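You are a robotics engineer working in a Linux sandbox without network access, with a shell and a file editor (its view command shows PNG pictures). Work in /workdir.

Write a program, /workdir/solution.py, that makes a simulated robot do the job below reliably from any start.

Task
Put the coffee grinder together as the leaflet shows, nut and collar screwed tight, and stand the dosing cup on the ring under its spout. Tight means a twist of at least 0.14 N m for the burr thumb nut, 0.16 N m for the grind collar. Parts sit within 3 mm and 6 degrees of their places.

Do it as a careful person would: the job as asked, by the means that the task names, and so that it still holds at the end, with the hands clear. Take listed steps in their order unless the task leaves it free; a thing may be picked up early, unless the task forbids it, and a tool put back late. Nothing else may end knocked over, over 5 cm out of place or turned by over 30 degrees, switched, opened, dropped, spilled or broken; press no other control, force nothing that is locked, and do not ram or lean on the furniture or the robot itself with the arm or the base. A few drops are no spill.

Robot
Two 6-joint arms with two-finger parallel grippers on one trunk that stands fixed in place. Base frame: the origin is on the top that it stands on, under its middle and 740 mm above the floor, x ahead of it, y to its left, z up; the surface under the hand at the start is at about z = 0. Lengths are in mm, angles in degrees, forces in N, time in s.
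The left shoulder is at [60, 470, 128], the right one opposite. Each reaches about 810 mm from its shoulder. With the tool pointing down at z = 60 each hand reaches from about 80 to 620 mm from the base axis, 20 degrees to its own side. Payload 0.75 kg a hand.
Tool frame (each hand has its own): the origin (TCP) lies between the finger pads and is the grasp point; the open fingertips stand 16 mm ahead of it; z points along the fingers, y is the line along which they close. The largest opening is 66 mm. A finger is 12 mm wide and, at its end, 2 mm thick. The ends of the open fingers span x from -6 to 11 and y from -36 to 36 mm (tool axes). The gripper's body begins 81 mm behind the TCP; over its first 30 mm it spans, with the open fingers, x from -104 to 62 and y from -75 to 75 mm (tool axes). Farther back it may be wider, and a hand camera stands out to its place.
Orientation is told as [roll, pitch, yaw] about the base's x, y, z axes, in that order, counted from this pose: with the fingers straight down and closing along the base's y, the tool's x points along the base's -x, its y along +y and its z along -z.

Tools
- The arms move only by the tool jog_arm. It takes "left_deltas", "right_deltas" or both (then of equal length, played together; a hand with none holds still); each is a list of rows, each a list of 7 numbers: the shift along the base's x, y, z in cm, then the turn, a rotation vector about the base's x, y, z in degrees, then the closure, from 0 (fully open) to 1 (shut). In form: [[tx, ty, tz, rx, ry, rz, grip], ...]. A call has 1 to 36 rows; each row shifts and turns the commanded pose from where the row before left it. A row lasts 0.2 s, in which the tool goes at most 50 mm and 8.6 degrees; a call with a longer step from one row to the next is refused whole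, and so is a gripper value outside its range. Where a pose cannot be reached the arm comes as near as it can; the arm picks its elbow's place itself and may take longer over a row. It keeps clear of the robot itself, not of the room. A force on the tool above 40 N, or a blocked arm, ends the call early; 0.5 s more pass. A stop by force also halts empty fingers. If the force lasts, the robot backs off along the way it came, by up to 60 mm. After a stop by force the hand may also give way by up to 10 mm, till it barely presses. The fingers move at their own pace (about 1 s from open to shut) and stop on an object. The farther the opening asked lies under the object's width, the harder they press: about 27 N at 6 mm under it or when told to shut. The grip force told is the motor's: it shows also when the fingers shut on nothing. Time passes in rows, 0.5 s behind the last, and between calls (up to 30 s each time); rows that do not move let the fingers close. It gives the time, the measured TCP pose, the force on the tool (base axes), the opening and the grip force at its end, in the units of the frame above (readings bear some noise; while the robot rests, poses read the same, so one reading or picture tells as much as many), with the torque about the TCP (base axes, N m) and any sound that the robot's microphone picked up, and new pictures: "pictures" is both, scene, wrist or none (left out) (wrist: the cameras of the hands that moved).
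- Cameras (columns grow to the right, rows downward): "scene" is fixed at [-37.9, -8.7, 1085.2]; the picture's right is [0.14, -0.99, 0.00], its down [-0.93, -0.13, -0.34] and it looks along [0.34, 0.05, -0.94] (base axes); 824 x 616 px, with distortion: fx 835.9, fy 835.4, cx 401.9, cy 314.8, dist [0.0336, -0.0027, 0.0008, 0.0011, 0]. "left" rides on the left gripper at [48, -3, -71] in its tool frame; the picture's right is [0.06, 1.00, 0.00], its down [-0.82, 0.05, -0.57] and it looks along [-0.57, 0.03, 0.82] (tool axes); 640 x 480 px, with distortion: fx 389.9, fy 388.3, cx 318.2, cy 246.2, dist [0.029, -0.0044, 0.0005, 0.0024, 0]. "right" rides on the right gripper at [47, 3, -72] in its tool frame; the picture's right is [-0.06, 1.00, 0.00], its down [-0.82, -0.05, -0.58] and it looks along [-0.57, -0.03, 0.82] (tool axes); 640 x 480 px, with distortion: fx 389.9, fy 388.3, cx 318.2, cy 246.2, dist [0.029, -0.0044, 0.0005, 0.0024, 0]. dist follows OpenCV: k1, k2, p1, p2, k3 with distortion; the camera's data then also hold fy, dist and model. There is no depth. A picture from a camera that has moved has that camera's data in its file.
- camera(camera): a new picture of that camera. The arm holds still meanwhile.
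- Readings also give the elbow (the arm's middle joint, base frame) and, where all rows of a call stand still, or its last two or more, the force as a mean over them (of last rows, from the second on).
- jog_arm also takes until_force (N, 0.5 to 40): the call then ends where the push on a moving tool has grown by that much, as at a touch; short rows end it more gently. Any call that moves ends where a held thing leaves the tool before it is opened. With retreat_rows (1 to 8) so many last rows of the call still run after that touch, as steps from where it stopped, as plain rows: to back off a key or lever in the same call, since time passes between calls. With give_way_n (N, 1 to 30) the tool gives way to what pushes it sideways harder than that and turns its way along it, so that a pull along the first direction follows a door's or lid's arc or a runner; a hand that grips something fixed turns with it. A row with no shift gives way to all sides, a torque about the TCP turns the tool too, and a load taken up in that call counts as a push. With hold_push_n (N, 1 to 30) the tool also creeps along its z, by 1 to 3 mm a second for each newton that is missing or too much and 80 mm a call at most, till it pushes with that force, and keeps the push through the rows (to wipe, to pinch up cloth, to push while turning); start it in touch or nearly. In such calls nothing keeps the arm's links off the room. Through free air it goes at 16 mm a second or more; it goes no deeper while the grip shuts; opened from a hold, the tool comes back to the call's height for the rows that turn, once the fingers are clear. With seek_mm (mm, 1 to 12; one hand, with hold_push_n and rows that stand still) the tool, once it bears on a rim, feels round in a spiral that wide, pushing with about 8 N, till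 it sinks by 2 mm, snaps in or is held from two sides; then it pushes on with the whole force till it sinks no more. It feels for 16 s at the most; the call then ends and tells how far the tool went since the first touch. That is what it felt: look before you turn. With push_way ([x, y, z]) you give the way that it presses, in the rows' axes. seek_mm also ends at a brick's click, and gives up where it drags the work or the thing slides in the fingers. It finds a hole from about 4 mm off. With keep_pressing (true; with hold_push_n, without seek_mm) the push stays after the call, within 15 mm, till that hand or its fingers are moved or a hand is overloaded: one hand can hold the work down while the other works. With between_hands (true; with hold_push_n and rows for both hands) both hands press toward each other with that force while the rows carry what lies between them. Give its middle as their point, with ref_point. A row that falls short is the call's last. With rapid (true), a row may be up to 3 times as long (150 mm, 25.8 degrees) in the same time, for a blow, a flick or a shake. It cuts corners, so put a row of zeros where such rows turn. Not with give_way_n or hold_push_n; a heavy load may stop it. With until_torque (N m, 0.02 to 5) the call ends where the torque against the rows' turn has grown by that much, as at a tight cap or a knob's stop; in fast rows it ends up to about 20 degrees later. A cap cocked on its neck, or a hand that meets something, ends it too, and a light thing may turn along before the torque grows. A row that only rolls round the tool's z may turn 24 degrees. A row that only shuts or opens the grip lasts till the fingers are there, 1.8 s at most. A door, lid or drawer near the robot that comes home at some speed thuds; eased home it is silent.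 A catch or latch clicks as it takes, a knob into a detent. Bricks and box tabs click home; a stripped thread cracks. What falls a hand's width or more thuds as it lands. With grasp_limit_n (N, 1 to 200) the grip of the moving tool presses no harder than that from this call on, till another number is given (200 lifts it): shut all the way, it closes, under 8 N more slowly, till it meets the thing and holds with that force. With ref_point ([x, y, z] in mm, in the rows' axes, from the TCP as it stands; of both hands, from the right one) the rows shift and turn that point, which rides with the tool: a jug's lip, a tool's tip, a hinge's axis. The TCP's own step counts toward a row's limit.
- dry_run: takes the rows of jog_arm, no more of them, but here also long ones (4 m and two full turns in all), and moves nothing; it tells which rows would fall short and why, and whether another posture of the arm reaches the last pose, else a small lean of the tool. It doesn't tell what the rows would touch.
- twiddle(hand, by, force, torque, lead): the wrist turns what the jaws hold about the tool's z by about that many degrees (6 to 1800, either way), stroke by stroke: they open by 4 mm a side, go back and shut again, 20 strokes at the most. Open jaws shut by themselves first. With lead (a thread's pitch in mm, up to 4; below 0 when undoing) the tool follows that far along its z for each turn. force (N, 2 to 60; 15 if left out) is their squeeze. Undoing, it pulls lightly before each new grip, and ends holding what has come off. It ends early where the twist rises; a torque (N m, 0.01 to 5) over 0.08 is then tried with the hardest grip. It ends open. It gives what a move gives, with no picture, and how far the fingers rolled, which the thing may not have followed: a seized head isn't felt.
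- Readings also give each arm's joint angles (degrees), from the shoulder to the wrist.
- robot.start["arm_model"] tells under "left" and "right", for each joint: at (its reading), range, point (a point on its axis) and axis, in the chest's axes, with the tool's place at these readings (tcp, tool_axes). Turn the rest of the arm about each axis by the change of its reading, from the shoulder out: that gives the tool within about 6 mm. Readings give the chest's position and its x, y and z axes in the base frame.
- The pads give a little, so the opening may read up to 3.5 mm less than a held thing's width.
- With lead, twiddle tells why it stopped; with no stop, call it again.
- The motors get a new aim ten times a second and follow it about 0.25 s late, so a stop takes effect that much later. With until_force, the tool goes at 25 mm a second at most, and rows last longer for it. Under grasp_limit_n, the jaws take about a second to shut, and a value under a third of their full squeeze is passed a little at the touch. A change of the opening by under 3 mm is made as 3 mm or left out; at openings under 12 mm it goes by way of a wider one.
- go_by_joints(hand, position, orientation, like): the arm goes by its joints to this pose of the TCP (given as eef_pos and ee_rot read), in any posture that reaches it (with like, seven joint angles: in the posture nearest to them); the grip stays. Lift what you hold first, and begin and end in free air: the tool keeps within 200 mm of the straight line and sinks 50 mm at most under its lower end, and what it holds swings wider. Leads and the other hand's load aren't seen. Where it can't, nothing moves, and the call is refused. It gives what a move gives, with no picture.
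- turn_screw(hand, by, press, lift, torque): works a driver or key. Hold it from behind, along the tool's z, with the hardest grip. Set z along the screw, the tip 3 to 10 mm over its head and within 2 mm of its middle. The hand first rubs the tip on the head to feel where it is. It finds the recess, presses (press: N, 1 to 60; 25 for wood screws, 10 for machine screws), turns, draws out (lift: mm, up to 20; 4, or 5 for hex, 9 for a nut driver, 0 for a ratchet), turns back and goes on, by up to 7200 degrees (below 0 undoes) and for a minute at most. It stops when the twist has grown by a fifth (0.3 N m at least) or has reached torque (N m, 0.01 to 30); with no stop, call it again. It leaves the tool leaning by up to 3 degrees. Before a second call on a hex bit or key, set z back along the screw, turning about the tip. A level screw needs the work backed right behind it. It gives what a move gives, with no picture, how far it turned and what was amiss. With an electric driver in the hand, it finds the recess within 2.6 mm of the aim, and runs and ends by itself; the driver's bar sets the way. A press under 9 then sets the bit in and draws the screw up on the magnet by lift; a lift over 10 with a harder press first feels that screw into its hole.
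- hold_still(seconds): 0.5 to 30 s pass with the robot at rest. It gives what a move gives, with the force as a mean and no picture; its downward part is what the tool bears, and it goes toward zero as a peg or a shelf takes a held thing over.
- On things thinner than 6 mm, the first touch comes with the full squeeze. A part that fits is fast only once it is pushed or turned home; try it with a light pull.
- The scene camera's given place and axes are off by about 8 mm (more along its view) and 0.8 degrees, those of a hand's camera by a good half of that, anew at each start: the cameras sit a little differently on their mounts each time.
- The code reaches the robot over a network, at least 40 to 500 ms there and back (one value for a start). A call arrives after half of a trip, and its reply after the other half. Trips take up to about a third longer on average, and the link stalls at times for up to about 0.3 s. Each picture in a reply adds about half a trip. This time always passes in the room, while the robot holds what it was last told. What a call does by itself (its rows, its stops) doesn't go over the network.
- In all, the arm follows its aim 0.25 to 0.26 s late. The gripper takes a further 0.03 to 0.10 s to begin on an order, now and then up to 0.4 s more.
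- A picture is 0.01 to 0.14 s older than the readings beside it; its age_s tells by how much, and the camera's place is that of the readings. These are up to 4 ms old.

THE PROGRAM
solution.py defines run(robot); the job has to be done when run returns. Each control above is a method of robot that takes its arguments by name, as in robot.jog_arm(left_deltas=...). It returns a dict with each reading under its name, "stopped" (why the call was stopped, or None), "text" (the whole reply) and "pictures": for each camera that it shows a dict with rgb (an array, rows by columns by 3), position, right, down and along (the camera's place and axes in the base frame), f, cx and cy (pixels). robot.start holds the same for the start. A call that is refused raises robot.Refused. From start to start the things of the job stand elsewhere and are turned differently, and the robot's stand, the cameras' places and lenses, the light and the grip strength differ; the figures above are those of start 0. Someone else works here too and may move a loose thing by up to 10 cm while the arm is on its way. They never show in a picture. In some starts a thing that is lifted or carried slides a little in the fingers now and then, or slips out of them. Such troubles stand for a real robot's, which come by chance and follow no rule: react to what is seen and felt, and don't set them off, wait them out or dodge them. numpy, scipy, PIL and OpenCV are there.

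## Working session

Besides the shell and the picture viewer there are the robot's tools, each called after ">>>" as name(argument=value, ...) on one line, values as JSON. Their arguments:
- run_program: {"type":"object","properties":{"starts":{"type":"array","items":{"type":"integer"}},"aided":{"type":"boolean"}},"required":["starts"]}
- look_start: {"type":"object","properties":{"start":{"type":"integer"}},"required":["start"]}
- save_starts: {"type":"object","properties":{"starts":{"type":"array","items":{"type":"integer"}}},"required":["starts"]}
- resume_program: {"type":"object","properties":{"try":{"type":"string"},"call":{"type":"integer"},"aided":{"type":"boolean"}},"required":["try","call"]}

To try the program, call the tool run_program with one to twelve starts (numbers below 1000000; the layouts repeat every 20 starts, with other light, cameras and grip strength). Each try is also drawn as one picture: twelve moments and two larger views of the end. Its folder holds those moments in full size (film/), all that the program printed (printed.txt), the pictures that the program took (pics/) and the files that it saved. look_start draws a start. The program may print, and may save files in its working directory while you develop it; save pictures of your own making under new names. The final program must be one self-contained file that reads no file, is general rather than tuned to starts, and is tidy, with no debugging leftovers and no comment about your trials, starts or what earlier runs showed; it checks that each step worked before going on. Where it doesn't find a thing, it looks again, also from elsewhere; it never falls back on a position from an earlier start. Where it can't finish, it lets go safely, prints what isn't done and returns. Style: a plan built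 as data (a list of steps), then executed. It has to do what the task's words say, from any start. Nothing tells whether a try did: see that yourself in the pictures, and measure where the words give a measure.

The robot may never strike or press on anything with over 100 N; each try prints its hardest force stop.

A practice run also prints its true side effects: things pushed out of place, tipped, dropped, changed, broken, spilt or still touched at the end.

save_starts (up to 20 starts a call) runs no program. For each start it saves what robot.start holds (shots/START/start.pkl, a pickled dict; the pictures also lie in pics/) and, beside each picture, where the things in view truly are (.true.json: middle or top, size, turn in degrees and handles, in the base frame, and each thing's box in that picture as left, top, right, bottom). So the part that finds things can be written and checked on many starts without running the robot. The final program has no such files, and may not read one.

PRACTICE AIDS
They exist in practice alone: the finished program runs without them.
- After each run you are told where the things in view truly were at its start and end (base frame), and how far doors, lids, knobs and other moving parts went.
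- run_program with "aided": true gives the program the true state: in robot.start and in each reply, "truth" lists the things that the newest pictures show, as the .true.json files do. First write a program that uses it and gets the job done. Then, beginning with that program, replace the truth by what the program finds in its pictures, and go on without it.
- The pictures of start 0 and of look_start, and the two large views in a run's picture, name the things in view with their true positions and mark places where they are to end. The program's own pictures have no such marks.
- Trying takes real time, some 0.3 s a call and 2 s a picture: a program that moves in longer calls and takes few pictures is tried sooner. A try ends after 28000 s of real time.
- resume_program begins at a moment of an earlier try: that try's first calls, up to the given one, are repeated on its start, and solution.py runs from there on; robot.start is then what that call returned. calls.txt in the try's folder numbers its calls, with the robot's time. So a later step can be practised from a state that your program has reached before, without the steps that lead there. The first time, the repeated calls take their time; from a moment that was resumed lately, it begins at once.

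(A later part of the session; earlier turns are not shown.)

```bash
cd /workdir && sed -n 1460,1900p solution.py
```

```text
    picture.hide(far, apply(view, around), 0)
    strange = uncovered(picture, view, solids(world)) > far | picture.coloured([TABLE_IN_ANY_LIGHT])
    return (any(fit and fit.support < .25 and fit.count > 40 for fit in fits)
            or cv2.erode(np.uint8(strange), np.ones((12, 12))).any())


# ---------------------------------------------------------------- choosing postures

PINCH = np.array([3, 0, 13.5])
TILTS = (18, 28, 8, 36, 44, 52, 62, 70, -10, -22, -32)
FALLEN_TILTS = (18, 28, 36, 44, 52, 62, 75, 90, 118, 128, -28, -44, -52, -62, -90, -128)
SPINS = np.arange(0, 360, 4)
SPUN = np.array([turn(Z, spin) for spin in SPINS])


def grip(height, tilt):
    """The tool's pose in the frame of a part that it pinches at this height."""
    return tool_pose(height * Z, 0, tilt) @ shift(-PINCH)


def off_table(poses):
    """Raises tool poses a little where the fingertips would graze the table."""
    tips = np.vstack([Fingers(20).corners(side, 0) for side in (1, -1)])
    lowest = (poses[..., 2, :3] @ tips.T).min(-1) + poses[..., 2, 3]
    return poses + np.multiply.outer(np.clip(1.3 - lowest, 0, 2.2), shift(Z) - np.eye(4))


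@dataclass
class Goal:
    """Where a part may go: a way for its foot in the frame of a base, and a turn to follow there."""
    base: Thing
    way: np.ndarray
    twist: int = 0


@dataclass
class Grasp:
    """An arm and its grip, which counts from a stance: the part's frame, spun or taken from its other end."""
    arm: Arm
    stance: np.ndarray
    grip: np.ndarray

    def on(self, part):
        return off_table(part.place.pose @ self.stance @ self.grip)

    def held(self, part):
        """The part's pose in the tool frame once the pads have centred it and squared it up."""
        pose = inv(self.arm.tool) @ part.place.pose @ self.stance
        pinch = apply(pose, part.pinch * Z) * (1, 0, 1)
        return shift(pinch) @ turn(Y, bearing(pose[[2, 0], 2])) @ shift(-part.pinch * Z)


@dataclass
class Course:
    """How an arm brings the part that it holds along a way; points are in the base's frame."""
    arm: Arm
    part: Thing
    base: Thing
    way: np.ndarray
    spin: float

    @property
    def foot(self):
        return apply(inv(self.base.place.pose) @ self.arm.tool, self.part.place.pose[:3, 3])

    def tool(self, foot, turned=0):
        return self.base.place.pose @ shift(foot) @ turn(Z, self.spin - turned) @ inv(self.part.place.pose)

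    def glide(self, foot, across, along):
        if norm(self.foot - foot) > 6:
            self.arm.glide(self.tool(foot))
        self.arm.settle(self.tool(foot), self.part.place.pose[:3, 3], across, along)

    def press(self, *feet):
        self.arm.push([self.arm.joints(self.tool(foot)) for foot in feet])

    def rub(self, foot, radius):
        self.press(*circle(foot, radius, 10)[:, :3], foot)


def planning_room(arm, part, opening):
    return Room(arm.cell.world, arm.hand, RESTING, min(opening, FULL_OPENING), [part])


def effort(arm, room, poses):
    """How awkward it is at each spin to pass through these tool poses; infinite where it cannot be done."""
    paths, efforts = arm.rig.joints(np.stack(poses, 1)), np.full(len(poses[0]), np.inf)
    reached = comfort(paths).min(1) >= 0
    paths = paths[reached]
    gaps = room.clearance(paths.reshape(-1, 6)).reshape(paths.shape[:2])
    cost = ((8 / (abs(gaps) + 1)).sum(1) + 12 / (3 + comfort(paths).min(1))
            + abs(paths[..., [3, 5]]).max(1).sum(1) / (90 * DEG)
            + sum(4 * np.exp(-(norm(paths - snag).min(1) / (25 * DEG)) ** 2) for snag in arm.snags))
    efforts[reached] = np.where(gaps.min(1) >= 1, cost, np.inf)
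    return efforts


def efforts_round(arm, room, base, feet, hold):
    """The efforts of taking a part's foot through points of a base's frame, and of backing off."""
    poses = [base.place.pose @ shift(foot) @ SPUN @ hold for foot in feet]
    return effort(arm, room, poses + [poses[-1] @ shift(-back * Z) for back in (12, BACK)])


def best_grasp(arm, part, hold):
    """The easiest stance at which to take a part with this grip, as (effort, grasp)."""
    stances = np.concatenate([end @ SPUN for end in part.shape.ends[:1 if upright(part.place.pose) else None]])
    poses = off_table(part.place.pose @ stances @ hold)
    efforts = effort(arm, planning_room(arm, part, part.width + 18),
                     [poses @ shift(-back * Z) for back in (0, 12, BACK, 60)] + [shift(LIFT * Z) @ poses])
    return efforts.min(), Grasp(arm, stances[efforts.argmin()], hold)


def best_course(arm, part, hold, goals):
    """The easiest goal and spin for a part that is held with this grip, as (effort, course)."""
    room, options = planning_room(arm, part, part.width + 7), [(np.inf, None)]
    for goal in goals:
        ending = efforts_round(arm, room, goal.base, goal.way[-1:], hold)
        efforts = np.mean([np.roll(ending, k) for k in range(1 + goal.twist // SPINS[1])], axis=0)
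        if np.isfinite(efforts).any():
            efforts = (efforts + efforts_round(arm, room, goal.base, goal.way, hold)) / 2
            options.append((efforts.min(), Course(arm, part, goal.base, goal.way, SPINS[efforts.argmin()])))
    return min(options, key=itemgetter(0))


def choose_grasp(cell, part, goals):
    """The easiest grasp from which the same hand can bring a part to one of the goals, or None."""
    best, chosen = np.inf, None
    tilts, height = (TILTS, part.pinch) if upright(part.place.pose) else (FALLEN_TILTS, part.pinch + 2)
    for tilt, arm in product(tilts, cell.arms.values()):
        hold = grip(height, tilt)
        taking, grasp = best_grasp(arm, part, hold)
        total = taking + abs(tilt - TILTS[0]) / 10
        if total < best and (total := total + best_course(arm, part, hold, goals)[0]) < best:
            best, chosen = total, grasp
    return chosen


def free_spots(world, part):
    """Some clear spots on the table that both arms reach."""
    room = Room(world, "left", RESTING, FULL_OPENING, [part])
    spots = np.array(list(product(range(165, 500, 15), range(-300, 301, 15), [0])), float)
    gaps = np.minimum(room.distance(spots + 20 * Z) - part.shape.widest, 130)
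    cost = np.max([norm(spots - rig.shoulder) for rig in world.rigs.values()], axis=0) - 2 * gaps
    cost[gaps < 35], chosen = np.inf, []
    while len(chosen) < 4 and np.isfinite(cost.min()):
        chosen.append(spots[cost.argmin()])
        cost[norm(spots - chosen[-1]) < 70] = np.inf
    return chosen


def table_goal(pose):
    return Goal(Thing("table", None, []).put(pose, None), np.outer((LIFT, 6, 1.5), pose[2, :3]))


def table_goals(world, part):
    """Lists of goals on the table: standing, then leaning and lying with the top towards the robot."""
    spots = free_spots(world, part)
    for lean, yaws in ((0, [0]), (60, [120, 180, 240]), (90, [120, 180, 240])):
        yield [table_goal(shift(spot) @ resting(part.shape, turn(Z, yaw) @ turn(Y, lean)))
               for spot in spots for yaw in yaws]


@dataclass
class Stroke:
    """The spins about the grinder's axis through which an arm turns a part that sits at this height."""
    arm: Arm
    grip: np.ndarray
    spins: np.ndarray
    height: float
    spin: float = None

    def tool(self, spin):
        return self.arm.cell.world.grinder.place.pose @ shift(self.height * Z) @ turn(Z, spin) @ self.grip

    def postures(self, first, last):
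        self.spin = last
        spins = np.linspace(first, last, 2 + int(abs(last - first) / 6))[1:]
        return [self.arm.joints(self.tool(spin)) for spin in spins]

    def twists(self, split=1):
        """Turns step by step, and yields the twist after each step."""
        spins = np.linspace(*self.spins[[0, -1]], 1 + split * (len(self.spins) - 1))
        for first, last in zip(spins, spins[1:]):
            self.arm.push(self.postures(first, last), 20)
            yield self.arm.reading("ft_torque")[2]


def best_stroke(cell, part, height, end):
    """The longest stroke for a part whose foot goes down the grinder's axis from a height to its end."""
    options = []
    for tilt, arm in product((0, 10, 20, 28, 36, 44, 52), cell.arms.values()):
        room, hold = planning_room(arm, part, part.width + 10), grip(part.pinch, tilt)
        efforts = efforts_round(arm, room, cell.world.grinder, np.outer((end, height), Z), hold)
        for start in range(len(SPINS)):
            run = np.roll(efforts[::-1], start + 1)[:71]
            count = np.cumprod(run < np.min(efforts) + 4).sum()
            if count > 8:
                stroke = Stroke(arm, hold, SPINS[start] - SPINS[:count:2], height)
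                options.append((count / 2 - tilt / 7 - run[:count].mean(), stroke))
    if not options:
        raise Trouble(f"neither arm can turn the {part.name}")
    return max(options, key=itemgetter(0))[1]


VIEW_OPTIONS = sorted(product((0, 40, 90, 160), range(-180, 180, 20), (0, -12, 12, -24, 24, -40)),
                      key=lambda option: abs(np.array(option)) @ (1 / 35, 1 / 30, 1 / 12))


def viewpoint(arm, target, distance, yaw, tilt):
    """The free posture nearest to this view from which the camera sees a target, or None."""
    room = arm.room()
    for farther, turned, tipped in VIEW_OPTIONS:
        pose = tool_pose(0 * Z, yaw + turned, tilt + tipped)
        camera = pose @ arm.rig.mount
        q = arm.rig.joints(shift(target - apply(camera, (distance + farther) * Z)) @ pose)
        if comfort(q) >= 0 and room.clearance(q)[0] > 28:
            if room.distance(target - np.outer(range(50, int(distance + farther), 10), camera[:3, 2])).min() > 3:
                return q
    return None


# ---------------------------------------------------------------- looking

SURVEY = [((260, 380), -10, -10), ((440, 470), -150, 0), ((440, 470), -70, 0), ((370, 180), 60, 0),
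          ((370, 180), -15, 0), ((370, 180), -90, 0), ((260, 120), -200, 0), ((110, 240), -30, -10),
          ((110, 240), -80, -10)]


def wake(cell):
    """Takes both arms to rest, and learns from its own fingers how each camera is mounted."""
    for arm in cell.arms.values():
        arm.anchor()
        arm.move([np.r_[arm.q[0], RESTING[arm.hand][1:]], RESTING[arm.hand]])
    for arm in cell.arms.values():
        place = Place(Fingers(0), np.eye(4), spread(.02, .02, .02, .02), hand=arm.hand)
        for opening, depths in ((FULL_OPENING, (-12, -6, 0, 6, 12)), (20, (0,))):
            arm.set_opening(opening)
            picture = cell.snapshot(arm)
            seen, covariance = cell.world.expect(picture, place)
            fit = locate(picture, Fingers(arm.opening), [shift(d * Z) @ seen for d in depths], covariance, keep=5)
            if fit and fit.support > .45:
                cell.world.record(picture, place, fit)
                cell.world.adjust()
        arm.set_opening(FULL_OPENING)


def survey(cell, twist):
    """Pictures of the whole table; the twist varies the views."""
    pictures = []
    for arm in cell.arms.values():
        arm.other.rest()
        side = SIDE[arm.hand]
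        for (x, y), yaw, tilt in SURVEY:
            postures = [arm.rig.joints(tool_pose([x, y * side, z], (yaw + twist) * side, tilt)) for z in (320, 370)]
            for q in [q for q in postures if comfort(q) >= 0 and arm.room().clearance(q)[0] > 30][:1]:
                arm.travel(q)
                pictures.append(cell.picture(arm))
        arm.rest()
    return pictures


def picture_from(arm, target, distance, yaw, tilt):
    """A picture of a target from near this view, or None if the arm finds no such view."""
    q = viewpoint(arm, target, distance, yaw, tilt)
    if q is None:
        return None
    arm.travel(q)
    return arm.cell.picture(arm)


def view(arm, things, target, distance, yaw, tilt):
    """Looks at things from near this view; tells for each whether it shows."""
    picture = picture_from(arm, target, distance, yaw, tilt)
    return [picture and arm.cell.world.follow(picture, thing) for thing in things]


def pictures_around(cell, spot, distance):
    """Pictures of the table around a spot, from several sides."""
    pictures = []
    for arm in cell.arms.values():
        heading = bearing(spot - arm.rig.shoulder)
        for turned in (-60, 0, 60) if norm(spot - arm.rig.shoulder) < 400 + distance * 1.2 else ():
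            arm.other.rest()
            pictures.append(picture_from(arm, spot * (1, 1, 0), distance, heading + turned, 0))
    return list(filter(None, pictures))


def forget(thing, spot):
    thing.place, thing.last_spot = None, spot


def rule_out(thing):
    """Takes a thing off the map, and distrusts the spot from then on."""
    thing.misses += (thing.middle,)
    forget(thing, thing.middle)


def recover_place(cell, thing):
    """Seeks a thing that is not on the map: near where it last was, then all over the table."""
    if thing.place:
        return
    last = thing.last_spot
    searches = [(partial(pictures_around, cell, last, 330), 180)] * bool(last.any())
    searches += [(partial(survey, cell, twist), 1000) for twist in (20, -25)]
    for search, within in searches:
        pictures = search()
        for _ in range(3):
            if not find(cell.world, pictures, thing, last, within):
                break
            spot = thing.middle
            if find(cell.world, pictures_around(cell, spot, 190 + thing.shape.radius), thing, spot, 40):
                return
            thing.misses += (spot,)
    raise Trouble(f"the {thing.name} is nowhere to be seen")


def review(cell):
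    """Looks over the table again, and seeks the things that have been moved."""
    pictures = survey(cell, 0)
    for thing in on_table(cell.world):
        if backing(cell.world, pictures, thing, thing.place) < .5:
            forget(thing, thing.middle)
    for thing in cell.world.things.values():
        with suppress(Trouble):
            recover_place(cell, thing)


def take_stock(cell):
    """Maps the table, and the grinder from close by."""
    world = cell.world
    pictures = survey(cell, 0)
    if not find(world, pictures, world.grinder):
        pictures += survey(cell, 20)
    for thing in world.things.values():
        if not thing.place:
            find(world, pictures, thing)
    if not world.grinder.place:
        raise Trouble("the grinder is nowhere to be seen")
    find_wall(world, pictures)
    del pictures
    for thing in world.things.values():
        if thing.width:
            recover_place(cell, thing)
    for arm in cell.arms.values():
        arm.other.rest()
        for turned, distance, tilt in ((-45, 260, 20), (45, 260, 20), (0, 230, 40)):
            target = apply(world.grinder.place.pose, Grinder.SEAT * Z)
            view(arm, [world.grinder], target, distance, bearing(target - arm.rig.shoulder) + turned, tilt)


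# ---------------------------------------------------------------- taking and setting down

def scout(cell, arm, part, distance, yaw, tilt):
    """Looks at a part and its surroundings before the hand goes nearer; tells whether the part shows."""
    picture = picture_from(arm, part.middle, distance + part.width / 2, yaw, tilt)
    shown = picture and cell.world.follow(picture, part)
    if picture and part.reviews < 2 and disturbed(cell.world, picture, part):
        part.reviews += 1
        if arm.room().clearance(arm.rig.joints(shift(LIFT * Z) @ arm.tool))[0] > 15:
            arm.rise(LIFT)
        review(cell)
        raise Trouble(f"things have been moved near the {part.name}")
    return shown


def pick(cell, part, grasp):
    arm = grasp.arm
    arm.other.rest()
    arm.set_opening(FULL_OPENING)
    pose, fallen = grasp.on(part), not upright(part.place.pose)
    hover = shift(4 * fallen * Z)
    yaw, tilt = bearing(pose[:3, 1]) - 90, max(np.arcsin(pose[2, 0]) / -DEG, 0)
    side = np.sign((bearing(part.middle - arm.rig.shoulder) - yaw + 180) % 360 - 179.9)
    views = (300, yaw + 30 * side, 0), (190, yaw + 55 * side, tilt), (160, yaw, tilt)
    shown = [scout(cell, arm, part, *each) for each in views]
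    there = any(shown[1:]) and shown[-1] is not False
    if there:
        arm.set_opening(part.width + 18)
        arm.approach(grasp.on(part))
        there = cell.look(arm, part) != [False]
    if there:
        arm.glide(hover @ grasp.on(part))
        cell.look(arm, part)
        arm.settle(hover @ grasp.on(part), PINCH, .7, 1)
        if fallen:
            arm.push([arm.joints(grasp.on(part))])
        arm.set_opening(0, grasp_limit_n=part.squeeze)
    if not (there and arm.grips(part)):
        arm.set_opening(part.width + 18)
        arm.withdraw()
        rule_out(part)
        raise Trouble(f"the {part.name} is not where it was")
    part.taken_from = part.place.pose @ grasp.stance
    part.hold(arm.hand, grasp.held(part), .6 + fallen, 1)
    cell.look(arm, part)
    arm.rise(LIFT)
    check_hold(arm, part)


def check_hold(arm, part, *others):
    """Feels whether the part is still in the hand, and looks how it sits there."""
    if not arm.grips(part):
        raise Trouble(f"the {part.name} has slipped from the {arm.hand} hand")
    return arm.cell.look(arm, *others, part)


def let_go(arm, part):
    """Opens the fingers, leaving the part where it is, and backs the hand off."""
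    pose = arm.tool @ part.place.pose
    arm.push([arm.q])
    arm.set_opening(part.width + 7)
    part.put(pose, SEATED, LOOSE)
    arm.glide(arm.tool @ shift(-BACK * Z))


def set_down(arm, part):
    """Puts the held part on a free spot of the table, as nearly upright as the grip allows, or else back."""
    choices = *table_goals(arm.cell.world, part), [table_goal(part.taken_from)]
    options = (best_course(arm, part, inv(part.place.pose), goals) for goals in choices)
    course = next((course for effort, course in options if np.isfinite(effort)), None)
    if course is None:
        raise Trouble(f"there is no place to set the {part.name} down")
    high, low, spot = course.way
    arm.travel(arm.joints(course.tool(high)))
    check_hold(arm, part)
    course.glide(low, 2, 1.5)
    course.press(spot - 4 * unit(low))
    check_hold(arm, part)
    let_go(arm, part)
    if upright(course.base.place.pose):
        part.put(shift(part.place.pose[:3, 3] * (1, 1, 0)), spread(3, .2, .2, .01))
    else:
        arm.snags.append(arm.q)
        arm.withdraw()
        forget(part, part.middle)


def make_room(cell, part):
    """Sets aside a part that crowds this one. If there is none, this one is likely not where it seemed."""
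    for other in neighbours(cell.world, part, 110):
        grasp = other.width and choose_grasp(cell, other, next(table_goals(cell.world, other)))
```

```bash
cd /workdir && sed -n 1900,2260p solution.py
```

```text
        grasp = other.width and choose_grasp(cell, other, next(table_goals(cell.world, other)))
        if grasp:
            pick(cell, other, grasp)
            set_down(grasp.arm, other)
            return
    rule_out(part)
    raise Trouble(f"neither hand can take the {part.name}")


def fetch(cell, part, goals):
    """Gets a part into a hand that can bring it to one of the goals, by way of the table if need be."""
    for _ in range(4):
        recover_place(cell, part)
        if not part.place.hand:
            grasps = (choose_grasp(cell, part, some) for some in (goals, *table_goals(cell.world, part)))
            grasp = next(filter(None, grasps), None)
            if grasp is None:
                make_room(cell, part)
                continue
            pick(cell, part, grasp)
        arm = cell.arms[part.place.hand]
        effort, course = best_course(arm, part, inv(part.place.pose), goals)
        if np.isfinite(effort):
            return course
        set_down(arm, part)
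    raise Trouble(f"neither hand can bring the {part.name} to its place")


# ---------------------------------------------------------------- fitting parts

@dataclass
class Seat:
    """A part's place in the grinder's frame. Its foot passes a loose mouth, then the rim of the close fit."""
    foot: np.ndarray
    rim: float
    mouth: float

    def at(self, height):
        return np.r_[self.foot[:2], height]

    def goals(self, grinder, twist=0):
        heights = (grinder.shape.height + 25, self.mouth + 7, self.foot[2])
        return [Goal(grinder, np.array([self.at(z) for z in heights]), twist)]


def jostle(thing):
    """Allows for a small slide of a thing that has been touched."""
    thing.put(thing.place.pose, spread(1, .01, .01, .5))


def line_up(cell, course, foot):
    """Holds a part over its place, measures it against the grinder with both cameras, and brings it near."""
    arm, part, grinder = course.arm, course.part, cell.world.grinder
    arm.other.rest()
    arm.travel(arm.joints(course.tool(course.way[0])))
    shown = check_hold(arm, part, grinder)[:1]
    target = apply(grinder.place.pose, (course.way[0] + foot) / 2)
    heading = bearing(target - arm.other.rig.shoulder)
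    to_closing_line = (bearing(arm.tool[:3, 1]) - heading + 90) % 180 - 90
    arm.other.set_opening(FULL_OPENING)
    shown += view(arm.other, [grinder, part], target, 220, heading + to_closing_line / 2, 35)[:1]
    arm.other.rest()
    if not any(shown):
        forget(grinder, target)
        raise Trouble("the grinder is not where it was")
    course.glide(foot, 1.5, 2)
    check_hold(arm, part, grinder)


def feel_in(course):
    """Lets the robot feel for the opening that the part stands on."""
    arm = course.arm
    arm.play([arm.aim] * 10, hold_push_n=8, seek_mm=5, push_way=[0, 0, -1])
    arm.aim, arm.anchored = arm.lead(arm.q, 0), False


def lower(cell, course, seat):
    """Works a part down into its seat. Where it stalls it is rubbed about, and at last the robot feels for the way."""
    arm, part, depth, stalls = course.arm, course.part, seat.foot[2], 0
    deep_enough = depth + np.clip((seat.rim - depth) / 3, 2.5, 5)
    line_up(cell, course, seat.at(seat.mouth + 7))
    course.glide(seat.at(seat.rim + 2.5), .45, 1)
    while (height := course.foot[2]) > (deep_enough if stalls else depth + 1) and stalls < 5:
        target = max(height - 7, depth - 3)
        if stalls:
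            course.rub(seat.at(target - stalls), .7 * stalls)
        else:
            course.press(seat.at(target))
        if course.foot[2] > max((height + target) / 2, depth + 1):
            stalls += 1
            check_hold(arm, part)
    if course.foot[2] > deep_enough:
        feel_in(course)
    check_hold(arm, part)
    jostle(cell.world.grinder)
    if course.foot[2] > deep_enough:
        arm.snags.append(arm.q)
        arm.rise(course.way[0][2] - course.foot[2])
        raise Trouble(f"the {part.name} does not go in")


def glances(arm, things, target):
    """Looks at things from where the hand is, then from other sides; yields what each picture shows."""
    yield arm.cell.look(arm, *things)
    for each, turned in product((arm, arm.other), (45, -45)):
        each.other.rest()
        each.set_opening(FULL_OPENING)
        yield view(each, things, target, 170, bearing(target - each.rig.shoulder) + turned, 25)


def confirm(cell, arm, part, foot):
    """Checks that a part sits at its place, and counts it to the grinder from then on."""
    grinder = cell.world.grinder
    part.put(grinder.place.pose @ shift(foot), SEATED, None if isinstance(part.shape, Coil) else LOOSE)
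    arm.set_opening(FULL_OPENING)
    seen = False
    for _, shown in glances(arm, [grinder, part], part.middle):
        placed, seen = inv(grinder.place.pose) @ part.place.pose, seen or shown
        if shown and norm(placed[:3, 3] - foot) < 2.8 and between(placed[:3, 2], Z) < 6:
            grinder.shape.add(part.shape, foot)
            del cell.world.things[part.name]
            return
    if not seen:
        forget(part, part.middle)
    raise Trouble(f"the {part.name} does not sit right")


def insert(cell, part, seat):
    course = fetch(cell, part, seat.goals(cell.world.grinder))
    lower(cell, course, seat)
    let_go(course.arm, part)
    confirm(cell, course.arm, part, seat.foot)


# ---------------------------------------------------------------- screwing

@dataclass
class Thread:
    """A thread on the grinder's axis, whose last turns are made in steps split this finely.

    It is tight once, in so many grips, the twist has been up by rise (N m) over so many steps.
    """
    start: Seat
    end: float
    pitch: float
    split: int
    rise: float
    steps: int
    grips: int


FIRST_TURN, MOST_RISE = 96, .27


def start_thread(cell, part, thread):
    """Sets a part on its thread, gives it a first turn and pulls to see that it has caught."""
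    seat = thread.start
    course = fetch(cell, part, seat.goals(cell.world.grinder, FIRST_TURN))
    arm = course.arm
    if seat.rim - seat.foot[2] > 3:
        lower(cell, course, seat)
    else:
        line_up(cell, course, seat.at(seat.mouth + 7))
        course.glide(seat.at(seat.rim + 2.5), .45, 1)
        course.press(seat.foot - 3 * Z)
        course.rub(seat.foot - 3 * Z, 1.2)
    arm.anchor()
    foot = course.foot
    arm.push([arm.joints(course.tool(foot - 3 * Z, angle)) for angle in range(6, FIRST_TURN + 1, 6)])
    course.spin -= FIRST_TURN
    course.press(course.foot + 10 * Z)
    jostle(cell.world.grinder)
    check_hold(arm, part)
    if course.foot[2] > seat.foot[2] + 3.5:
        arm.rise(course.way[0][2] - course.foot[2])
        raise Trouble(f"the {part.name} has not caught its thread")
    let_go(arm, part)
    part.put(cell.world.grinder.place.pose @ shift(seat.foot), SEATED, LOOSE)


def height_on_axis(cell, part):
    """How high a part sits on the grinder's axis; infinite if it is elsewhere."""
    if not part.place or part.place.hand:
        return np.inf
    placed = inv(cell.world.grinder.place.pose) @ part.place.pose
    return placed[2, 3] if norm(placed[:2, 3]) < 4 and between(placed[:3, 2], Z) < 12 else np.inf


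def take_up(cell, part, thread, stroke):
    """Takes a new grip on a part that is on its thread, at the start of a stroke."""
    arm, grinder = stroke.arm, cell.world.grinder
    jostle(grinder)
    part.put(grinder.place.pose @ shift(stroke.height * Z), SEATED, LOOSE)
    shown = cell.look(arm, grinder, part)[1]
    if shown is False:
        forget(part, part.place.pose[:3, 3])
    if height_on_axis(cell, part) < thread.start.rim + 2:
        stroke.height = max(height_on_axis(cell, part), thread.end)
        arm.settle(stroke.tool(stroke.spins[0]), PINCH, .8, 1.2)
        arm.set_opening(0, grasp_limit_n=part.squeeze)
        if arm.grips(part):
            return
    arm.set_opening(part.width + 10)
    raise Trouble(f"the {part.name} is not on its thread")


def bites(stroke, thread, usual, rises, split):
    """Turns step by step, and stops where the twist has risen over its usual values."""
    for twist, easy in zip(stroke.twists(split), np.repeat(usual, split)):
        rises.append(twist - easy)
        if rises[-1] > MOST_RISE or sum(rises[-thread.steps:]) > thread.rise * thread.steps:
            rises.clear()
            return True
    return False


def tighten(cell, part, thread):
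    """Turns a part down its thread, stroke by stroke, until it is tight."""
    stroke = best_stroke(cell, part, height_on_axis(cell, part), thread.end)
    arm, first, last = stroke.arm, *stroke.spins[[0, -1]]
    arm.other.rest()
    arm.set_opening(part.width + 10)
    arm.approach(stroke.tool(first))
    cell.look(arm, cell.world.grinder, part)
    arm.glide(stroke.tool(first))
    easy, rises, tight, sink = [list(stroke.twists())], [], 0, thread.pitch * (first - last) / 360
    for _ in range(int(2 * (stroke.height - thread.end) / sink) + 10):
        arm.move(stroke.postures(stroke.spin, first))
        take_up(cell, part, thread, stroke)
        left, usual = stroke.height - thread.end, np.median(easy, axis=0)
        if left < sink + 1.5:
            tight += bites(stroke, thread, usual, rises, thread.split) and left < sink + 1
        elif len(easy) > 2:
            arm.push(stroke.postures(first, last), 20)
        elif not bites(stroke, thread, usual, rises, 1):
            easy.append(usual + rises[-len(usual):])
        arm.set_opening(part.width + 10)
        if tight >= thread.grips and left < 1:
            jostle(cell.world.grinder)
            arm.glide(arm.tool @ shift(-BACK * Z))
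            confirm(cell, arm, part, thread.end * Z)
            return
        stroke.height = max(stroke.height - sink, thread.end)
    raise Trouble(f"the {part.name} does not come tight")


def screw_on(cell, part, thread):
    if height_on_axis(cell, part) > thread.start.rim + 2:
        start_thread(cell, part, thread)
    tighten(cell, part, thread)


# ---------------------------------------------------------------- the cup

def cup_goals(cell, cup):
    """The ways in under the spout that are clear for the cup."""
    grinder, room = cell.world.grinder, planning_room(cell.arms["left"], cup, FULL_OPENING)
    over, ways = Grinder.RING + 5 * Z, []
    for side in (-Y, X, -X, unit(X - Y), unit(-X - Y)):
        way = np.array([over + 55 * side + 30 * Z, over + 55 * side, over + 28 * side, over, Grinder.RING])
        if room.distance(apply(grinder.place.pose, way[:3, None] + cup.shape.skin)).min() > 3:
            ways.append(way)
    return [Goal(grinder, way) for way in ways]


def stand_cup(cell, cup):
    course = fetch(cell, cup, cup_goals(cell, cup))
    line_up(cell, course, course.way[1])
    course.glide(course.way[-2], 1, 1.5)
    check_hold(course.arm, cup, cell.world.grinder)
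    course.glide(course.way[-2] - 2 * Z, .6, 1)
    course.press(Grinder.RING - 3 * Z)
    check_hold(course.arm, cup)
    let_go(course.arm, cup)
    confirm(cell, course.arm, cup, Grinder.RING)


# ---------------------------------------------------------------- the plan

@dataclass
class Step:
    task: str
    skill: object
    part: str = None
    details: tuple = ()


def pocket(index):
    return Seat(Grinder.POCKETS[index] + Grinder.POCKET_FLOOR * Z, Grinder.SEAT, Grinder.SEAT)


NUT_THREAD = Thread(Seat(168.3 * Z, Grinder.SHAFT_TOP, Grinder.SHAFT_TOP), end=161, pitch=1.25,
                    split=2, rise=.075, steps=9, grips=3)
COLLAR_THREAD = Thread(Seat(141.5 * Z, Grinder.SEAT, 176), end=137, pitch=1.5, split=3, rise=.19, steps=3, grips=2)

PLAN = [
    Step("calibrate the cameras", wake),
    Step("find the grinder and its parts", take_stock),
    Step("put the first spring into its pocket", insert, "spring 1", (pocket(0),)),
    Step("put the second spring into its pocket", insert, "spring 2", (pocket(1),)),
    Step("put the third spring into its pocket", insert, "spring 3", (pocket(2),)),
    Step("slide the cone burr onto the shaft", insert, "cone burr",
         (Seat(Grinder.FLOOR * Z, Grinder.SHAFT_TOP, Grinder.SHAFT_TOP),)),
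    Step("screw the thumb nut tight on the shaft", screw_on, "thumb nut", (NUT_THREAD,)),
    Step("set the ring burr on the springs", insert, "ring burr", (Seat(139 * Z, Grinder.SEAT, 176),)),
    Step("screw the collar tight over the ring burr", screw_on, "collar", (COLLAR_THREAD,)),
    Step("put the hopper into the collar", insert, "hopper", (Seat(176.6 * Z, 188.5, 188.5),)),
    Step("put the lid on the hopper", insert, "lid", (Seat(237.4 * Z, 244.5, 244.5),)),
    Step("stand the cup on the ring under the spout", stand_cup, "cup"),
]


def regain(cell):
    """After a mishap: notes what has left a hand."""
    for arm in cell.arms.values():
        part = arm.load
        if part and not arm.grips(part):
            forget(part, apply(arm.tool, PINCH))
            arm.set_opening(FULL_OPENING)


def perform(cell, step, tries=9):
    """Carries out a step, with new tries after mishaps; returns the last trouble, or None."""
    part = [cell.world.things[step.part]] if step.part else []
    for attempt in range(tries):
        try:
            regain(cell)
            for arm in cell.arms.values():
                if arm.load and (arm.load not in part or attempt % 3 == 2):
                    set_down(arm, arm.load)
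            if part:
                recover_place(cell, cell.world.grinder)
            step.skill(cell, *part, *step.details)
            return None
        except MISHAPS as trouble:
            last = trouble
    return last


def clear_hands(cell):
    """Sets down whatever is still held, and takes both arms to rest."""
    regain(cell)
    for arm in cell.arms.values():
        with suppress(*MISHAPS):
            if arm.load:
                set_down(arm, arm.load)
        with suppress(*MISHAPS):
            arm.rest()


def run(robot):
    cell = Cell(robot)
    for number, step in enumerate(PLAN):
        trouble = perform(cell, step)
        if trouble:
            print(f"Not done, as {trouble}: " + "; ".join(step.task for step in PLAN[number:]))
            break
    else:
        print("The grinder is assembled and the cup stands under its spout.")
    clear_hands(cell)
```

>>> run_program(starts=[133,160,161,162,163,164,165,166,167,170,173,174])

```text
start 133: the program ran to its end; ended at 1694 s after 1067 calls; force stops 0; side effects: none; picture: runs/042_start133/film.png
truly, at the start (base frame, mm): coffee grinder middle [502.0, -21.0, 85.0], turned 72.0 degrees; burr spring middle [326.0, 189.0, 13.0], turned -24.0 degrees; burr spring middle [236.0, 234.0, 13.0], turned -171.0 degrees; burr spring middle [254.0, 299.0, 13.0], turned -171.0 degrees; cone burr middle [434.0, 367.0, 17.0], turned 132.0 degrees; ring burr middle [266.0, 133.0, 15.0], turned 13.0 degrees; bean hopper middle [453.0, -193.0, 34.0], turned -118.0 degrees; hopper lid middle [423.0, -311.0, 14.0], turned -2.0 degrees; dosing cup middle [279.0, -88.0, 29.0], turned 111.0 degrees; burr thumb nut middle [352.0, 4.0, 8.0], turned 164.0 degrees; grind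 collar middle [197.0, -239.0, 26.0], turned -62.0 degrees; spring block middle [420.0, 225.0, 8.0], turned -90.0 degrees; grinder leaflet middle [650.0, 307.0, 133.0], turned -94.0 degrees
truly, at the end (base frame, mm): coffee grinder middle [501.0, -21.0, 85.0], turned 72.0 degrees; bean hopper middle [474.0, -13.0, 211.0], turned -60.0 degrees; hopper lid middle [474.0, -14.0, 252.0], turned -56.0 degrees; dosing cup middle [564.0, -42.0, 39.0], turned 77.0 degrees; grind collar middle [474.0, -13.0, 163.0], turned -115.0 degrees; spring block middle [420.0, 225.0, 8.0], turned -90.0 degrees
The grinder is assembled and the cup stands under its spout.

start 160: the program ran to its end; ended at 2008 s after 1092 calls; force stops 0; side effects: none; picture: runs/042_start160/film.png
truly, at the start (base frame, mm): coffee grinder middle [281.0, -39.0, 85.0], turned -88.0 degrees; burr spring middle [383.0, 88.0, 13.0], turned 110.0 degrees; burr spring middle [274.0, 100.0, 13.0], turned 157.0 degrees; burr spring middle [310.0, 175.0, 13.0], turned 147.0 degrees; cone burr middle [140.0, 113.0, 17.0], turned 33.0 degrees; ring burr middle [229.0, 424.0, 15.0], turned -87.0 degrees; bean hopper middle [499.0, -72.0, 34.0], turned 159.0 degrees; hopper lid middle [399.0, -363.0, 14.0], turned 127.0 degrees; dosing cup middle [483.0, -216.0, 29.0], turned 134.0 degrees; burr thumb nut middle [245.0, 135.0, 8.0], turned -128.0 degrees; grind collar middle [274.0, -246.0, 26.0], turned -84.0 degrees; spring block middle [370.0, 225.0, 8.0], turned -90.0 degrees; grinder leaflet middle [567.0, 273.0, 133.0], turned -100.0 degrees
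truly, at the end (base frame, mm): coffee grinder middle [281.0, -40.0, 85.0], turned -88.0 degrees; bean hopper middle [309.0, -39.0, 211.0], turned 179.0 degrees; hopper lid middle [309.0, -39.0, 252.0], turned 168.0 degrees; dosing cup middle [217.0, -41.0, 39.0], turned 113.0 degrees; grind collar middle [309.0, -39.0, 163.0], turned -58.0 degrees; spring block middle [370.0, 225.0, 8.0], turned -90.0 degrees; grinder leaflet middle [567.0, 273.0, 133.0], turned -100.0 degrees
The grinder is assembled and the cup stands under its spout.

start 161: the program ran to its end; ended at 1972 s after 1017 calls; force stops 0; side effects: none; picture: runs/042_start161/film.png
truly, at the start (base frame, mm): coffee grinder middle [305.0, -6.0, 85.0], turned -28.0 degrees; burr spring middle [272.0, 194.0, 13.0], turned -6.0 degrees; burr spring middle [136.0, 216.0, 13.0], turned 62.0 degrees; cone burr middle [161.0, 25.0, 17.0], turned -107.0 degrees; ring burr middle [52.0, 301.0, 15.0], turned 162.0 degrees; bean hopper middle [313.0, -330.0, 34.0], turned 167.0 degrees; hopper lid middle [258.0, -241.0, 14.0], turned -22.0 degrees; dosing cup middle [130.0, -288.0, 29.0], turned -30.0 degrees; burr thumb nut middle [384.0, 170.0, 8.0], turned 177.0 degrees; grind collar middle [498.0, -146.0, 26.0], turned -133.0 degrees; spring block middle [320.0, 225.0, 8.0], turned -90.0 degrees; grinder leaflet middle [551.0, 272.0, 133.0], turned -86.0 degrees
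truly, at the end (base frame, mm): coffee grinder middle [307.0, -8.0, 85.0], turned -29.0 degrees; bean hopper middle [320.0, 17.0, 211.0], turned -179.0 degrees; hopper lid middle [320.0, 17.0, 252.0], turned 57.0 degrees; dosing cup middle [277.0, -64.0, 39.0], turned 77.0 degrees; grind collar middle [321.0, 16.0, 163.0], turned -71.0 degrees; spring block middle [320.0, 225.0, 8.0], turned -90.0 degrees; grinder leaflet middle [551.0, 272.0, 133.0], turned -86.0 degrees
The grinder is assembled and the cup stands under its spout.

start 162: the program ran to its end; ended at 1798 s after 1154 calls; force stops 0; side effects: none; picture: runs/042_start162/film.png
truly, at the start (base frame, mm): coffee grinder middle [280.0, 3.0, 85.0], turned -84.0 degrees; burr spring middle [400.0, 246.0, 13.0], turned -124.0 degrees; burr spring middle [247.0, 252.0, 13.0], turned -135.0 degrees; burr spring middle [483.0, -44.0, 13.0], turned 105.0 degrees; cone burr middle [382.0, 175.0, 17.0], turned 143.0 degrees; ring burr middle [224.0, 176.0, 15.0], turned 127.0 degrees; bean hopper middle [180.0, -171.0, 34.0], turned 78.0 degrees; hopper lid middle [41.0, -290.0, 14.0], turned -1.0 degrees; dosing cup middle [78.0, -93.0, 29.0], turned -10.0 degrees; burr thumb nut middle [278.0, 465.0, 8.0], turned 140.0 degrees; grind collar middle [284.0, -370.0, 26.0], turned -22.0 degrees; spring block middle [320.0, 225.0, 8.0], turned -90.0 degrees; grinder leaflet middle [547.0, 327.0, 133.0], turned -91.0 degrees
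truly, at the end (base frame, mm): coffee grinder middle [280.0, 3.0, 85.0], turned -84.0 degrees; bean hopper middle [307.0, 6.0, 211.0], turned 73.0 degrees; hopper lid middle [307.0, 5.0, 252.0], turned -36.0 degrees; dosing cup middle [216.0, -3.0, 39.0], turned -89.0 degrees; grind collar middle [308.0, 6.0, 163.0], turned 51.0 degrees; spring block middle [320.0, 225.0, 8.0], turned -90.0 degrees; grinder leaflet middle [547.0, 327.0, 133.0], turned -91.0 degrees
The grinder is assembled and the cup stands under its spout.

start 163: the program ran to its end; ended at 1873 s after 1076 calls; force stops 0; side effects: none; picture: runs/042_start163/film.png
truly, at the start (base frame, mm): coffee grinder middle [284.0, -73.0, 85.0], turned 89.0 degrees; burr spring middle [201.0, 146.0, 13.0], turned -70.0 degrees; burr spring middle [313.0, 63.0, 13.0], turned -62.0 degrees; burr spring middle [427.0, -77.0, 13.0], turned 118.0 degrees; cone burr middle [346.0, 128.0, 17.0], turned -64.0 degrees; ring burr middle [268.0, 253.0, 15.0], turned 108.0 degrees; bean hopper middle [408.0, -328.0, 34.0], turned -88.0 degrees; dosing cup middle [206.0, 87.0, 29.0], turned -11.0 degrees; burr thumb nut middle [279.0, 102.0, 8.0], turned -136.0 degrees; grind collar middle [515.0, -58.0, 26.0], turned -37.0 degrees; spring block middle [420.0, 225.0, 8.0], turned -90.0 degrees
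truly, at the end (base frame, mm): coffee grinder middle [284.0, -73.0, 85.0], turned 89.0 degrees; bean hopper middle [256.0, -73.0, 211.0], turned -41.0 degrees; hopper lid middle [256.0, -73.0, 252.0], turned -49.0 degrees; dosing cup middle [351.0, -74.0, 39.0], turned 155.0 degrees; grind collar middle [256.0, -73.0, 163.0], turned -4.0 degrees; spring block middle [420.0, 225.0, 8.0], turned -90.0 degrees
The grinder is assembled and the cup stands under its spout.

start 164: the program ran to its end; ended at 1842 s after 1171 calls; force stops 0; side effects: none; picture: runs/042_start164/film.png
truly, at the start (base frame, mm): coffee grinder middle [201.0, 65.0, 85.0], turned 179.0 degrees; burr spring middle [-5.0, 256.0, 13.0], turned -105.0 degrees; burr spring middle [61.0, 224.0, 13.0], turned 119.0 degrees; burr spring middle [157.0, 210.0, 13.0], turned 74.0 degrees; cone burr middle [213.0, -146.0, 17.0], turned 89.0 degrees; ring burr middle [224.0, 423.0, 15.0], turned 59.0 degrees; bean hopper middle [284.0, -333.0, 34.0], turned 44.0 degrees; hopper lid middle [115.0, -217.0, 14.0], turned -100.0 degrees; dosing cup middle [123.0, -122.0, 29.0], turned 113.0 degrees; burr thumb nut middle [181.0, 354.0, 8.0], turned -63.0 degrees; grind collar middle [385.0, -203.0, 26.0], turned 163.0 degrees; grinder leaflet middle [494.0, 249.0, 133.0], turned -84.0 degrees; spring block middle [270.0, 275.0, 8.0], turned -90.0 degrees
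truly, at the end (base frame, mm): coffee grinder middle [202.0, 65.0, 85.0], turned 179.0 degrees; bean hopper middle [202.0, 38.0, 211.0], turned 88.0 degrees; hopper lid middle [202.0, 37.0, 252.0], turned -105.0 degrees; dosing cup middle [204.0, 130.0, 39.0], turned 68.0 degrees; grind collar middle [201.0, 37.0, 163.0], turned -132.0 degrees; spring block middle [270.0, 275.0, 8.0], turned -90.0 degrees; grinder leaflet middle [494.0, 249.0, 133.0], turned -84.0 degrees
The grinder is assembled and the cup stands under its spout.

start 165: the program ran to its end; ended at 1904 s after 1221 calls; force stops 0; side effects: none; picture: runs/042_start165/film.png
truly, at the start (base frame, mm): coffee grinder middle [307.0, 47.0, 85.0], turned -89.0 degrees; burr spring middle [470.0, 117.0, 13.0], turned 57.0 degrees; burr spring middle [501.0, 139.0, 13.0], turned 99.0 degrees; burr spring middle [344.0, 175.0, 13.0], turned -84.0 degrees; cone burr middle [291.0, 498.0, 17.0], turned 132.0 degrees; ring burr middle [393.0, 451.0, 15.0], turned -32.0 degrees; bean hopper middle [443.0, -147.0, 34.0], turned -16.0 degrees; hopper lid middle [433.0, -254.0, 14.0], turned 12.0 degrees; dosing cup middle [259.0, -266.0, 29.0], turned -135.0 degrees; burr thumb nut middle [480.0, 325.0, 8.0], turned -12.0 degrees; grind collar middle [484.0, -3.0, 26.0], turned -61.0 degrees; spring block middle [420.0, 275.0, 8.0], turned -90.0 degrees; grinder leaflet middle [632.0, 393.0, 133.0], turned -88.0 degrees
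truly, at the end (base frame, mm): coffee grinder middle [307.0, 48.0, 85.0], turned -90.0 degrees; dosing cup middle [242.0, 49.0, 39.0], turned -176.0 degrees; grind collar middle [335.0, 48.0, 163.0], turned -56.0 degrees; spring block middle [420.0, 275.0, 8.0], turned -90.0 degrees
The grinder is assembled and the cup stands under its spout.

start 166: the program ran to its end; ended at 1911 s after 1223 calls; force stops 0; side effects: none; picture: runs/042_start166/film.png
truly, at the start (base frame, mm): coffee grinder middle [326.0, -40.0, 85.0], turned -120.0 degrees; burr spring middle [453.0, 124.0, 13.0], turned 81.0 degrees; burr spring middle [411.0, 427.0, 13.0], turned 166.0 degrees; burr spring middle [497.0, 199.0, 13.0], turned -37.0 degrees; cone burr middle [171.0, 366.0, 17.0], turned 7.0 degrees; ring burr middle [272.0, 285.0, 15.0], turned -17.0 degrees; bean hopper middle [210.0, -383.0, 34.0], turned 22.0 degrees; hopper lid middle [220.0, -270.0, 14.0], turned 27.0 degrees; dosing cup middle [547.0, -11.0, 29.0], turned 143.0 degrees; burr thumb nut middle [244.0, 159.0, 8.0], turned -89.0 degrees; grind collar middle [527.0, -135.0, 26.0], turned 174.0 degrees; spring block middle [420.0, 225.0, 8.0], turned -90.0 degrees; grinder leaflet middle [644.0, 327.0, 133.0], turned -86.0 degrees
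truly, at the end (base frame, mm): coffee grinder middle [326.0, -40.0, 85.0], turned -120.0 degrees; bean hopper middle [350.0, -53.0, 211.0], turned 166.0 degrees; hopper lid middle [351.0, -54.0, 252.0], turned 33.0 degrees; dosing cup middle [271.0, -7.0, 39.0], turned 166.0 degrees; grind collar middle [350.0, -54.0, 163.0], turned -151.0 degrees; spring block middle [420.0, 225.0, 8.0], turned -90.0 degrees
The grinder is assembled and the cup stands under its spout.

start 167: the program ran to its end; ended at 1926 s after 1132 calls; force stops 0; side effects: none; picture: runs/042_start167/film.png
truly, at the start (base frame, mm): coffee grinder middle [236.0, 122.0, 85.0], turned -83.0 degrees; burr spring middle [351.0, 1.0, 13.0], turned 18.0 degrees; burr spring middle [263.0, 412.0, 13.0], turned -123.0 degrees; burr spring middle [74.0, 186.0, 13.0], turned 146.0 degrees; cone burr middle [403.0, 187.0, 17.0], turned -165.0 degrees; ring burr middle [255.0, 509.0, 15.0], turned 93.0 degrees; bean hopper middle [296.0, -283.0, 34.0], turned -1.0 degrees; hopper lid middle [390.0, -142.0, 14.0], turned 74.0 degrees; dosing cup middle [459.0, 21.0, 29.0], turned 126.0 degrees; burr thumb nut middle [232.0, 295.0, 8.0], turned 71.0 degrees; grind collar middle [274.0, -130.0, 26.0], turned -81.0 degrees; spring block middle [320.0, 325.0, 8.0], turned -90.0 degrees; grinder leaflet middle [555.0, 370.0, 133.0], turned -91.0 degrees
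truly, at the end (base frame, mm): coffee grinder middle [239.0, 133.0, 85.0], turned -87.0 degrees; bean hopper middle [267.0, 133.0, 211.0], turned 113.0 degrees; hopper lid middle [267.0, 133.0, 252.0], turned 167.0 degrees; dosing cup middle [174.0, 131.0, 39.0], turned 109.0 degrees; grind collar middle [267.0, 134.0, 163.0], turned -68.0 degrees; spring block middle [320.0, 325.0, 8.0], turned -90.0 degrees; grinder leaflet middle [555.0, 370.0, 133.0], turned -91.0 degrees
The grinder is assembled and the cup stands under its spout.

start 170: the program ran to its end; ended at 1924 s after 1256 calls; force stops 0; side effects: none; picture: runs/042_start170/film.png
truly, at the start (base frame, mm): coffee grinder middle [362.0, 50.0, 85.0], turned -90.0 degrees; burr spring middle [541.0, 65.0, 13.0], turned 61.0 degrees; burr spring middle [389.0, -56.0, 13.0], turned -175.0 degrees; burr spring middle [348.0, 169.0, 13.0], turned 47.0 degrees; cone burr middle [178.0, 98.0, 17.0], turned -175.0 degrees; ring burr middle [400.0, 471.0, 15.0], turned -56.0 degrees; bean hopper middle [192.0, -174.0, 34.0], turned -176.0 degrees; hopper lid middle [338.0, -152.0, 14.0], turned -56.0 degrees; dosing cup middle [366.0, -334.0, 29.0], turned -29.0 degrees; burr thumb nut middle [474.0, 247.0, 8.0], turned 154.0 degrees; grind collar middle [508.0, -82.0, 26.0], turned -9.0 degrees; spring block middle [420.0, 275.0, 8.0], turned -90.0 degrees
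truly, at the end (base frame, mm): coffee grinder middle [362.0, 50.0, 85.0], turned -90.0 degrees; bean hopper middle [390.0, 50.0, 211.0], turned -149.0 degrees; hopper lid middle [390.0, 50.0, 252.0], turned -38.0 degrees; dosing cup middle [298.0, 50.0, 39.0], turned -45.0 degrees; grind collar middle [390.0, 50.0, 163.0], turned 20.0 degrees; spring block middle [420.0, 275.0, 8.0], turned -90.0 degrees
The grinder is assembled and the cup stands under its spout.

start 173: the program ran to its end; ended at 1887 s after 1234 calls; force stops 0; side effects: none; picture: runs/042_start173/film.png
truly, at the start (base frame, mm): coffee grinder middle [502.0, -21.0, 85.0], turned 72.0 degrees; burr spring middle [326.0, 189.0, 13.0], turned -24.0 degrees; burr spring middle [236.0, 234.0, 13.0], turned -171.0 degrees; burr spring middle [254.0, 299.0, 13.0], turned -171.0 degrees; cone burr middle [434.0, 367.0, 17.0], turned 132.0 degrees; ring burr middle [266.0, 133.0, 15.0], turned 13.0 degrees; bean hopper middle [453.0, -193.0, 34.0], turned -118.0 degrees; hopper lid middle [423.0, -311.0, 14.0], turned -2.0 degrees; dosing cup middle [279.0, -88.0, 29.0], turned 111.0 degrees; burr thumb nut middle [352.0, 4.0, 8.0], turned 164.0 degrees; grind collar middle [197.0, -239.0, 26.0], turned -62.0 degrees; spring block middle [420.0, 225.0, 8.0], turned -90.0 degrees; grinder leaflet middle [650.0, 307.0, 133.0], turned -94.0 degrees
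truly, at the end (base frame, mm): coffee grinder middle [503.0, -30.0, 85.0], turned 67.0 degrees; bean hopper middle [478.0, -20.0, 211.0], turned -161.0 degrees; hopper lid middle [478.0, -20.0, 252.0], turned -57.0 degrees; dosing cup middle [563.0, -55.0, 39.0], turned 81.0 degrees; grind collar middle [478.0, -19.0, 163.0], turned -166.0 degrees; spring block middle [420.0, 225.0, 8.0], turned -90.0 degrees
The grinder is assembled and the cup stands under its spout.

start 174: the program ran to its end; ended at 2078 s after 1184 calls; force stops 0; side effects: none; picture: runs/042_start174/film.png
truly, at the start (base frame, mm): coffee grinder middle [488.0, -73.0, 85.0], turned 130.0 degrees; burr spring middle [293.0, 129.0, 13.0], turned -112.0 degrees; burr spring middle [501.0, 285.0, 13.0], turned -179.0 degrees; burr spring middle [350.0, 194.0, 13.0], turned 152.0 degrees; cone burr middle [511.0, 359.0, 17.0], turned 179.0 degrees; ring burr middle [132.0, 289.0, 15.0], turned 175.0 degrees; bean hopper middle [486.0, -375.0, 34.0], turned -147.0 degrees; hopper lid middle [537.0, -248.0, 14.0], turned -136.0 degrees; dosing cup middle [130.0, -211.0, 29.0], turned 93.0 degrees; burr thumb nut middle [259.0, 50.0, 8.0], turned -161.0 degrees; grind collar middle [198.0, -90.0, 26.0], turned -165.0 degrees; spring block middle [420.0, 225.0, 8.0], turned -90.0 degrees
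truly, at the end (base frame, mm): coffee grinder middle [487.0, -74.0, 85.0], turned 130.0 degrees; bean hopper middle [466.0, -93.0, 211.0], turned -116.0 degrees; hopper lid middle [466.0, -93.0, 252.0], turned -121.0 degrees; dosing cup middle [539.0, -32.0, 39.0], turned 111.0 degrees; grind collar middle [466.0, -92.0, 163.0], turned -156.0 degrees; spring block middle [420.0, 225.0, 8.0], turned -90.0 degrees
The grinder is assembled and the cup stands under its spout.
```

```bash
cd /workdir && ls runs/042_start165 runs/042_start165/film && python3 - <<'E'
from PIL import Image
im=Image.open('runs/042_start165/film.png'); print(im.size)
E
```

```text
runs/042_start165:
calls.txt
film
film.png
pics
printed.txt
solution.py

runs/042_start165/film:
00_0s.png
01_54s.png
02_115s.png
03_182s.png
04_289s.png
05_446s.png
06_691s.png
07_855s.png
08_1052s.png
09_1294s.png
10_1594s.png
11_1904s.png
(1280, 1000)
```

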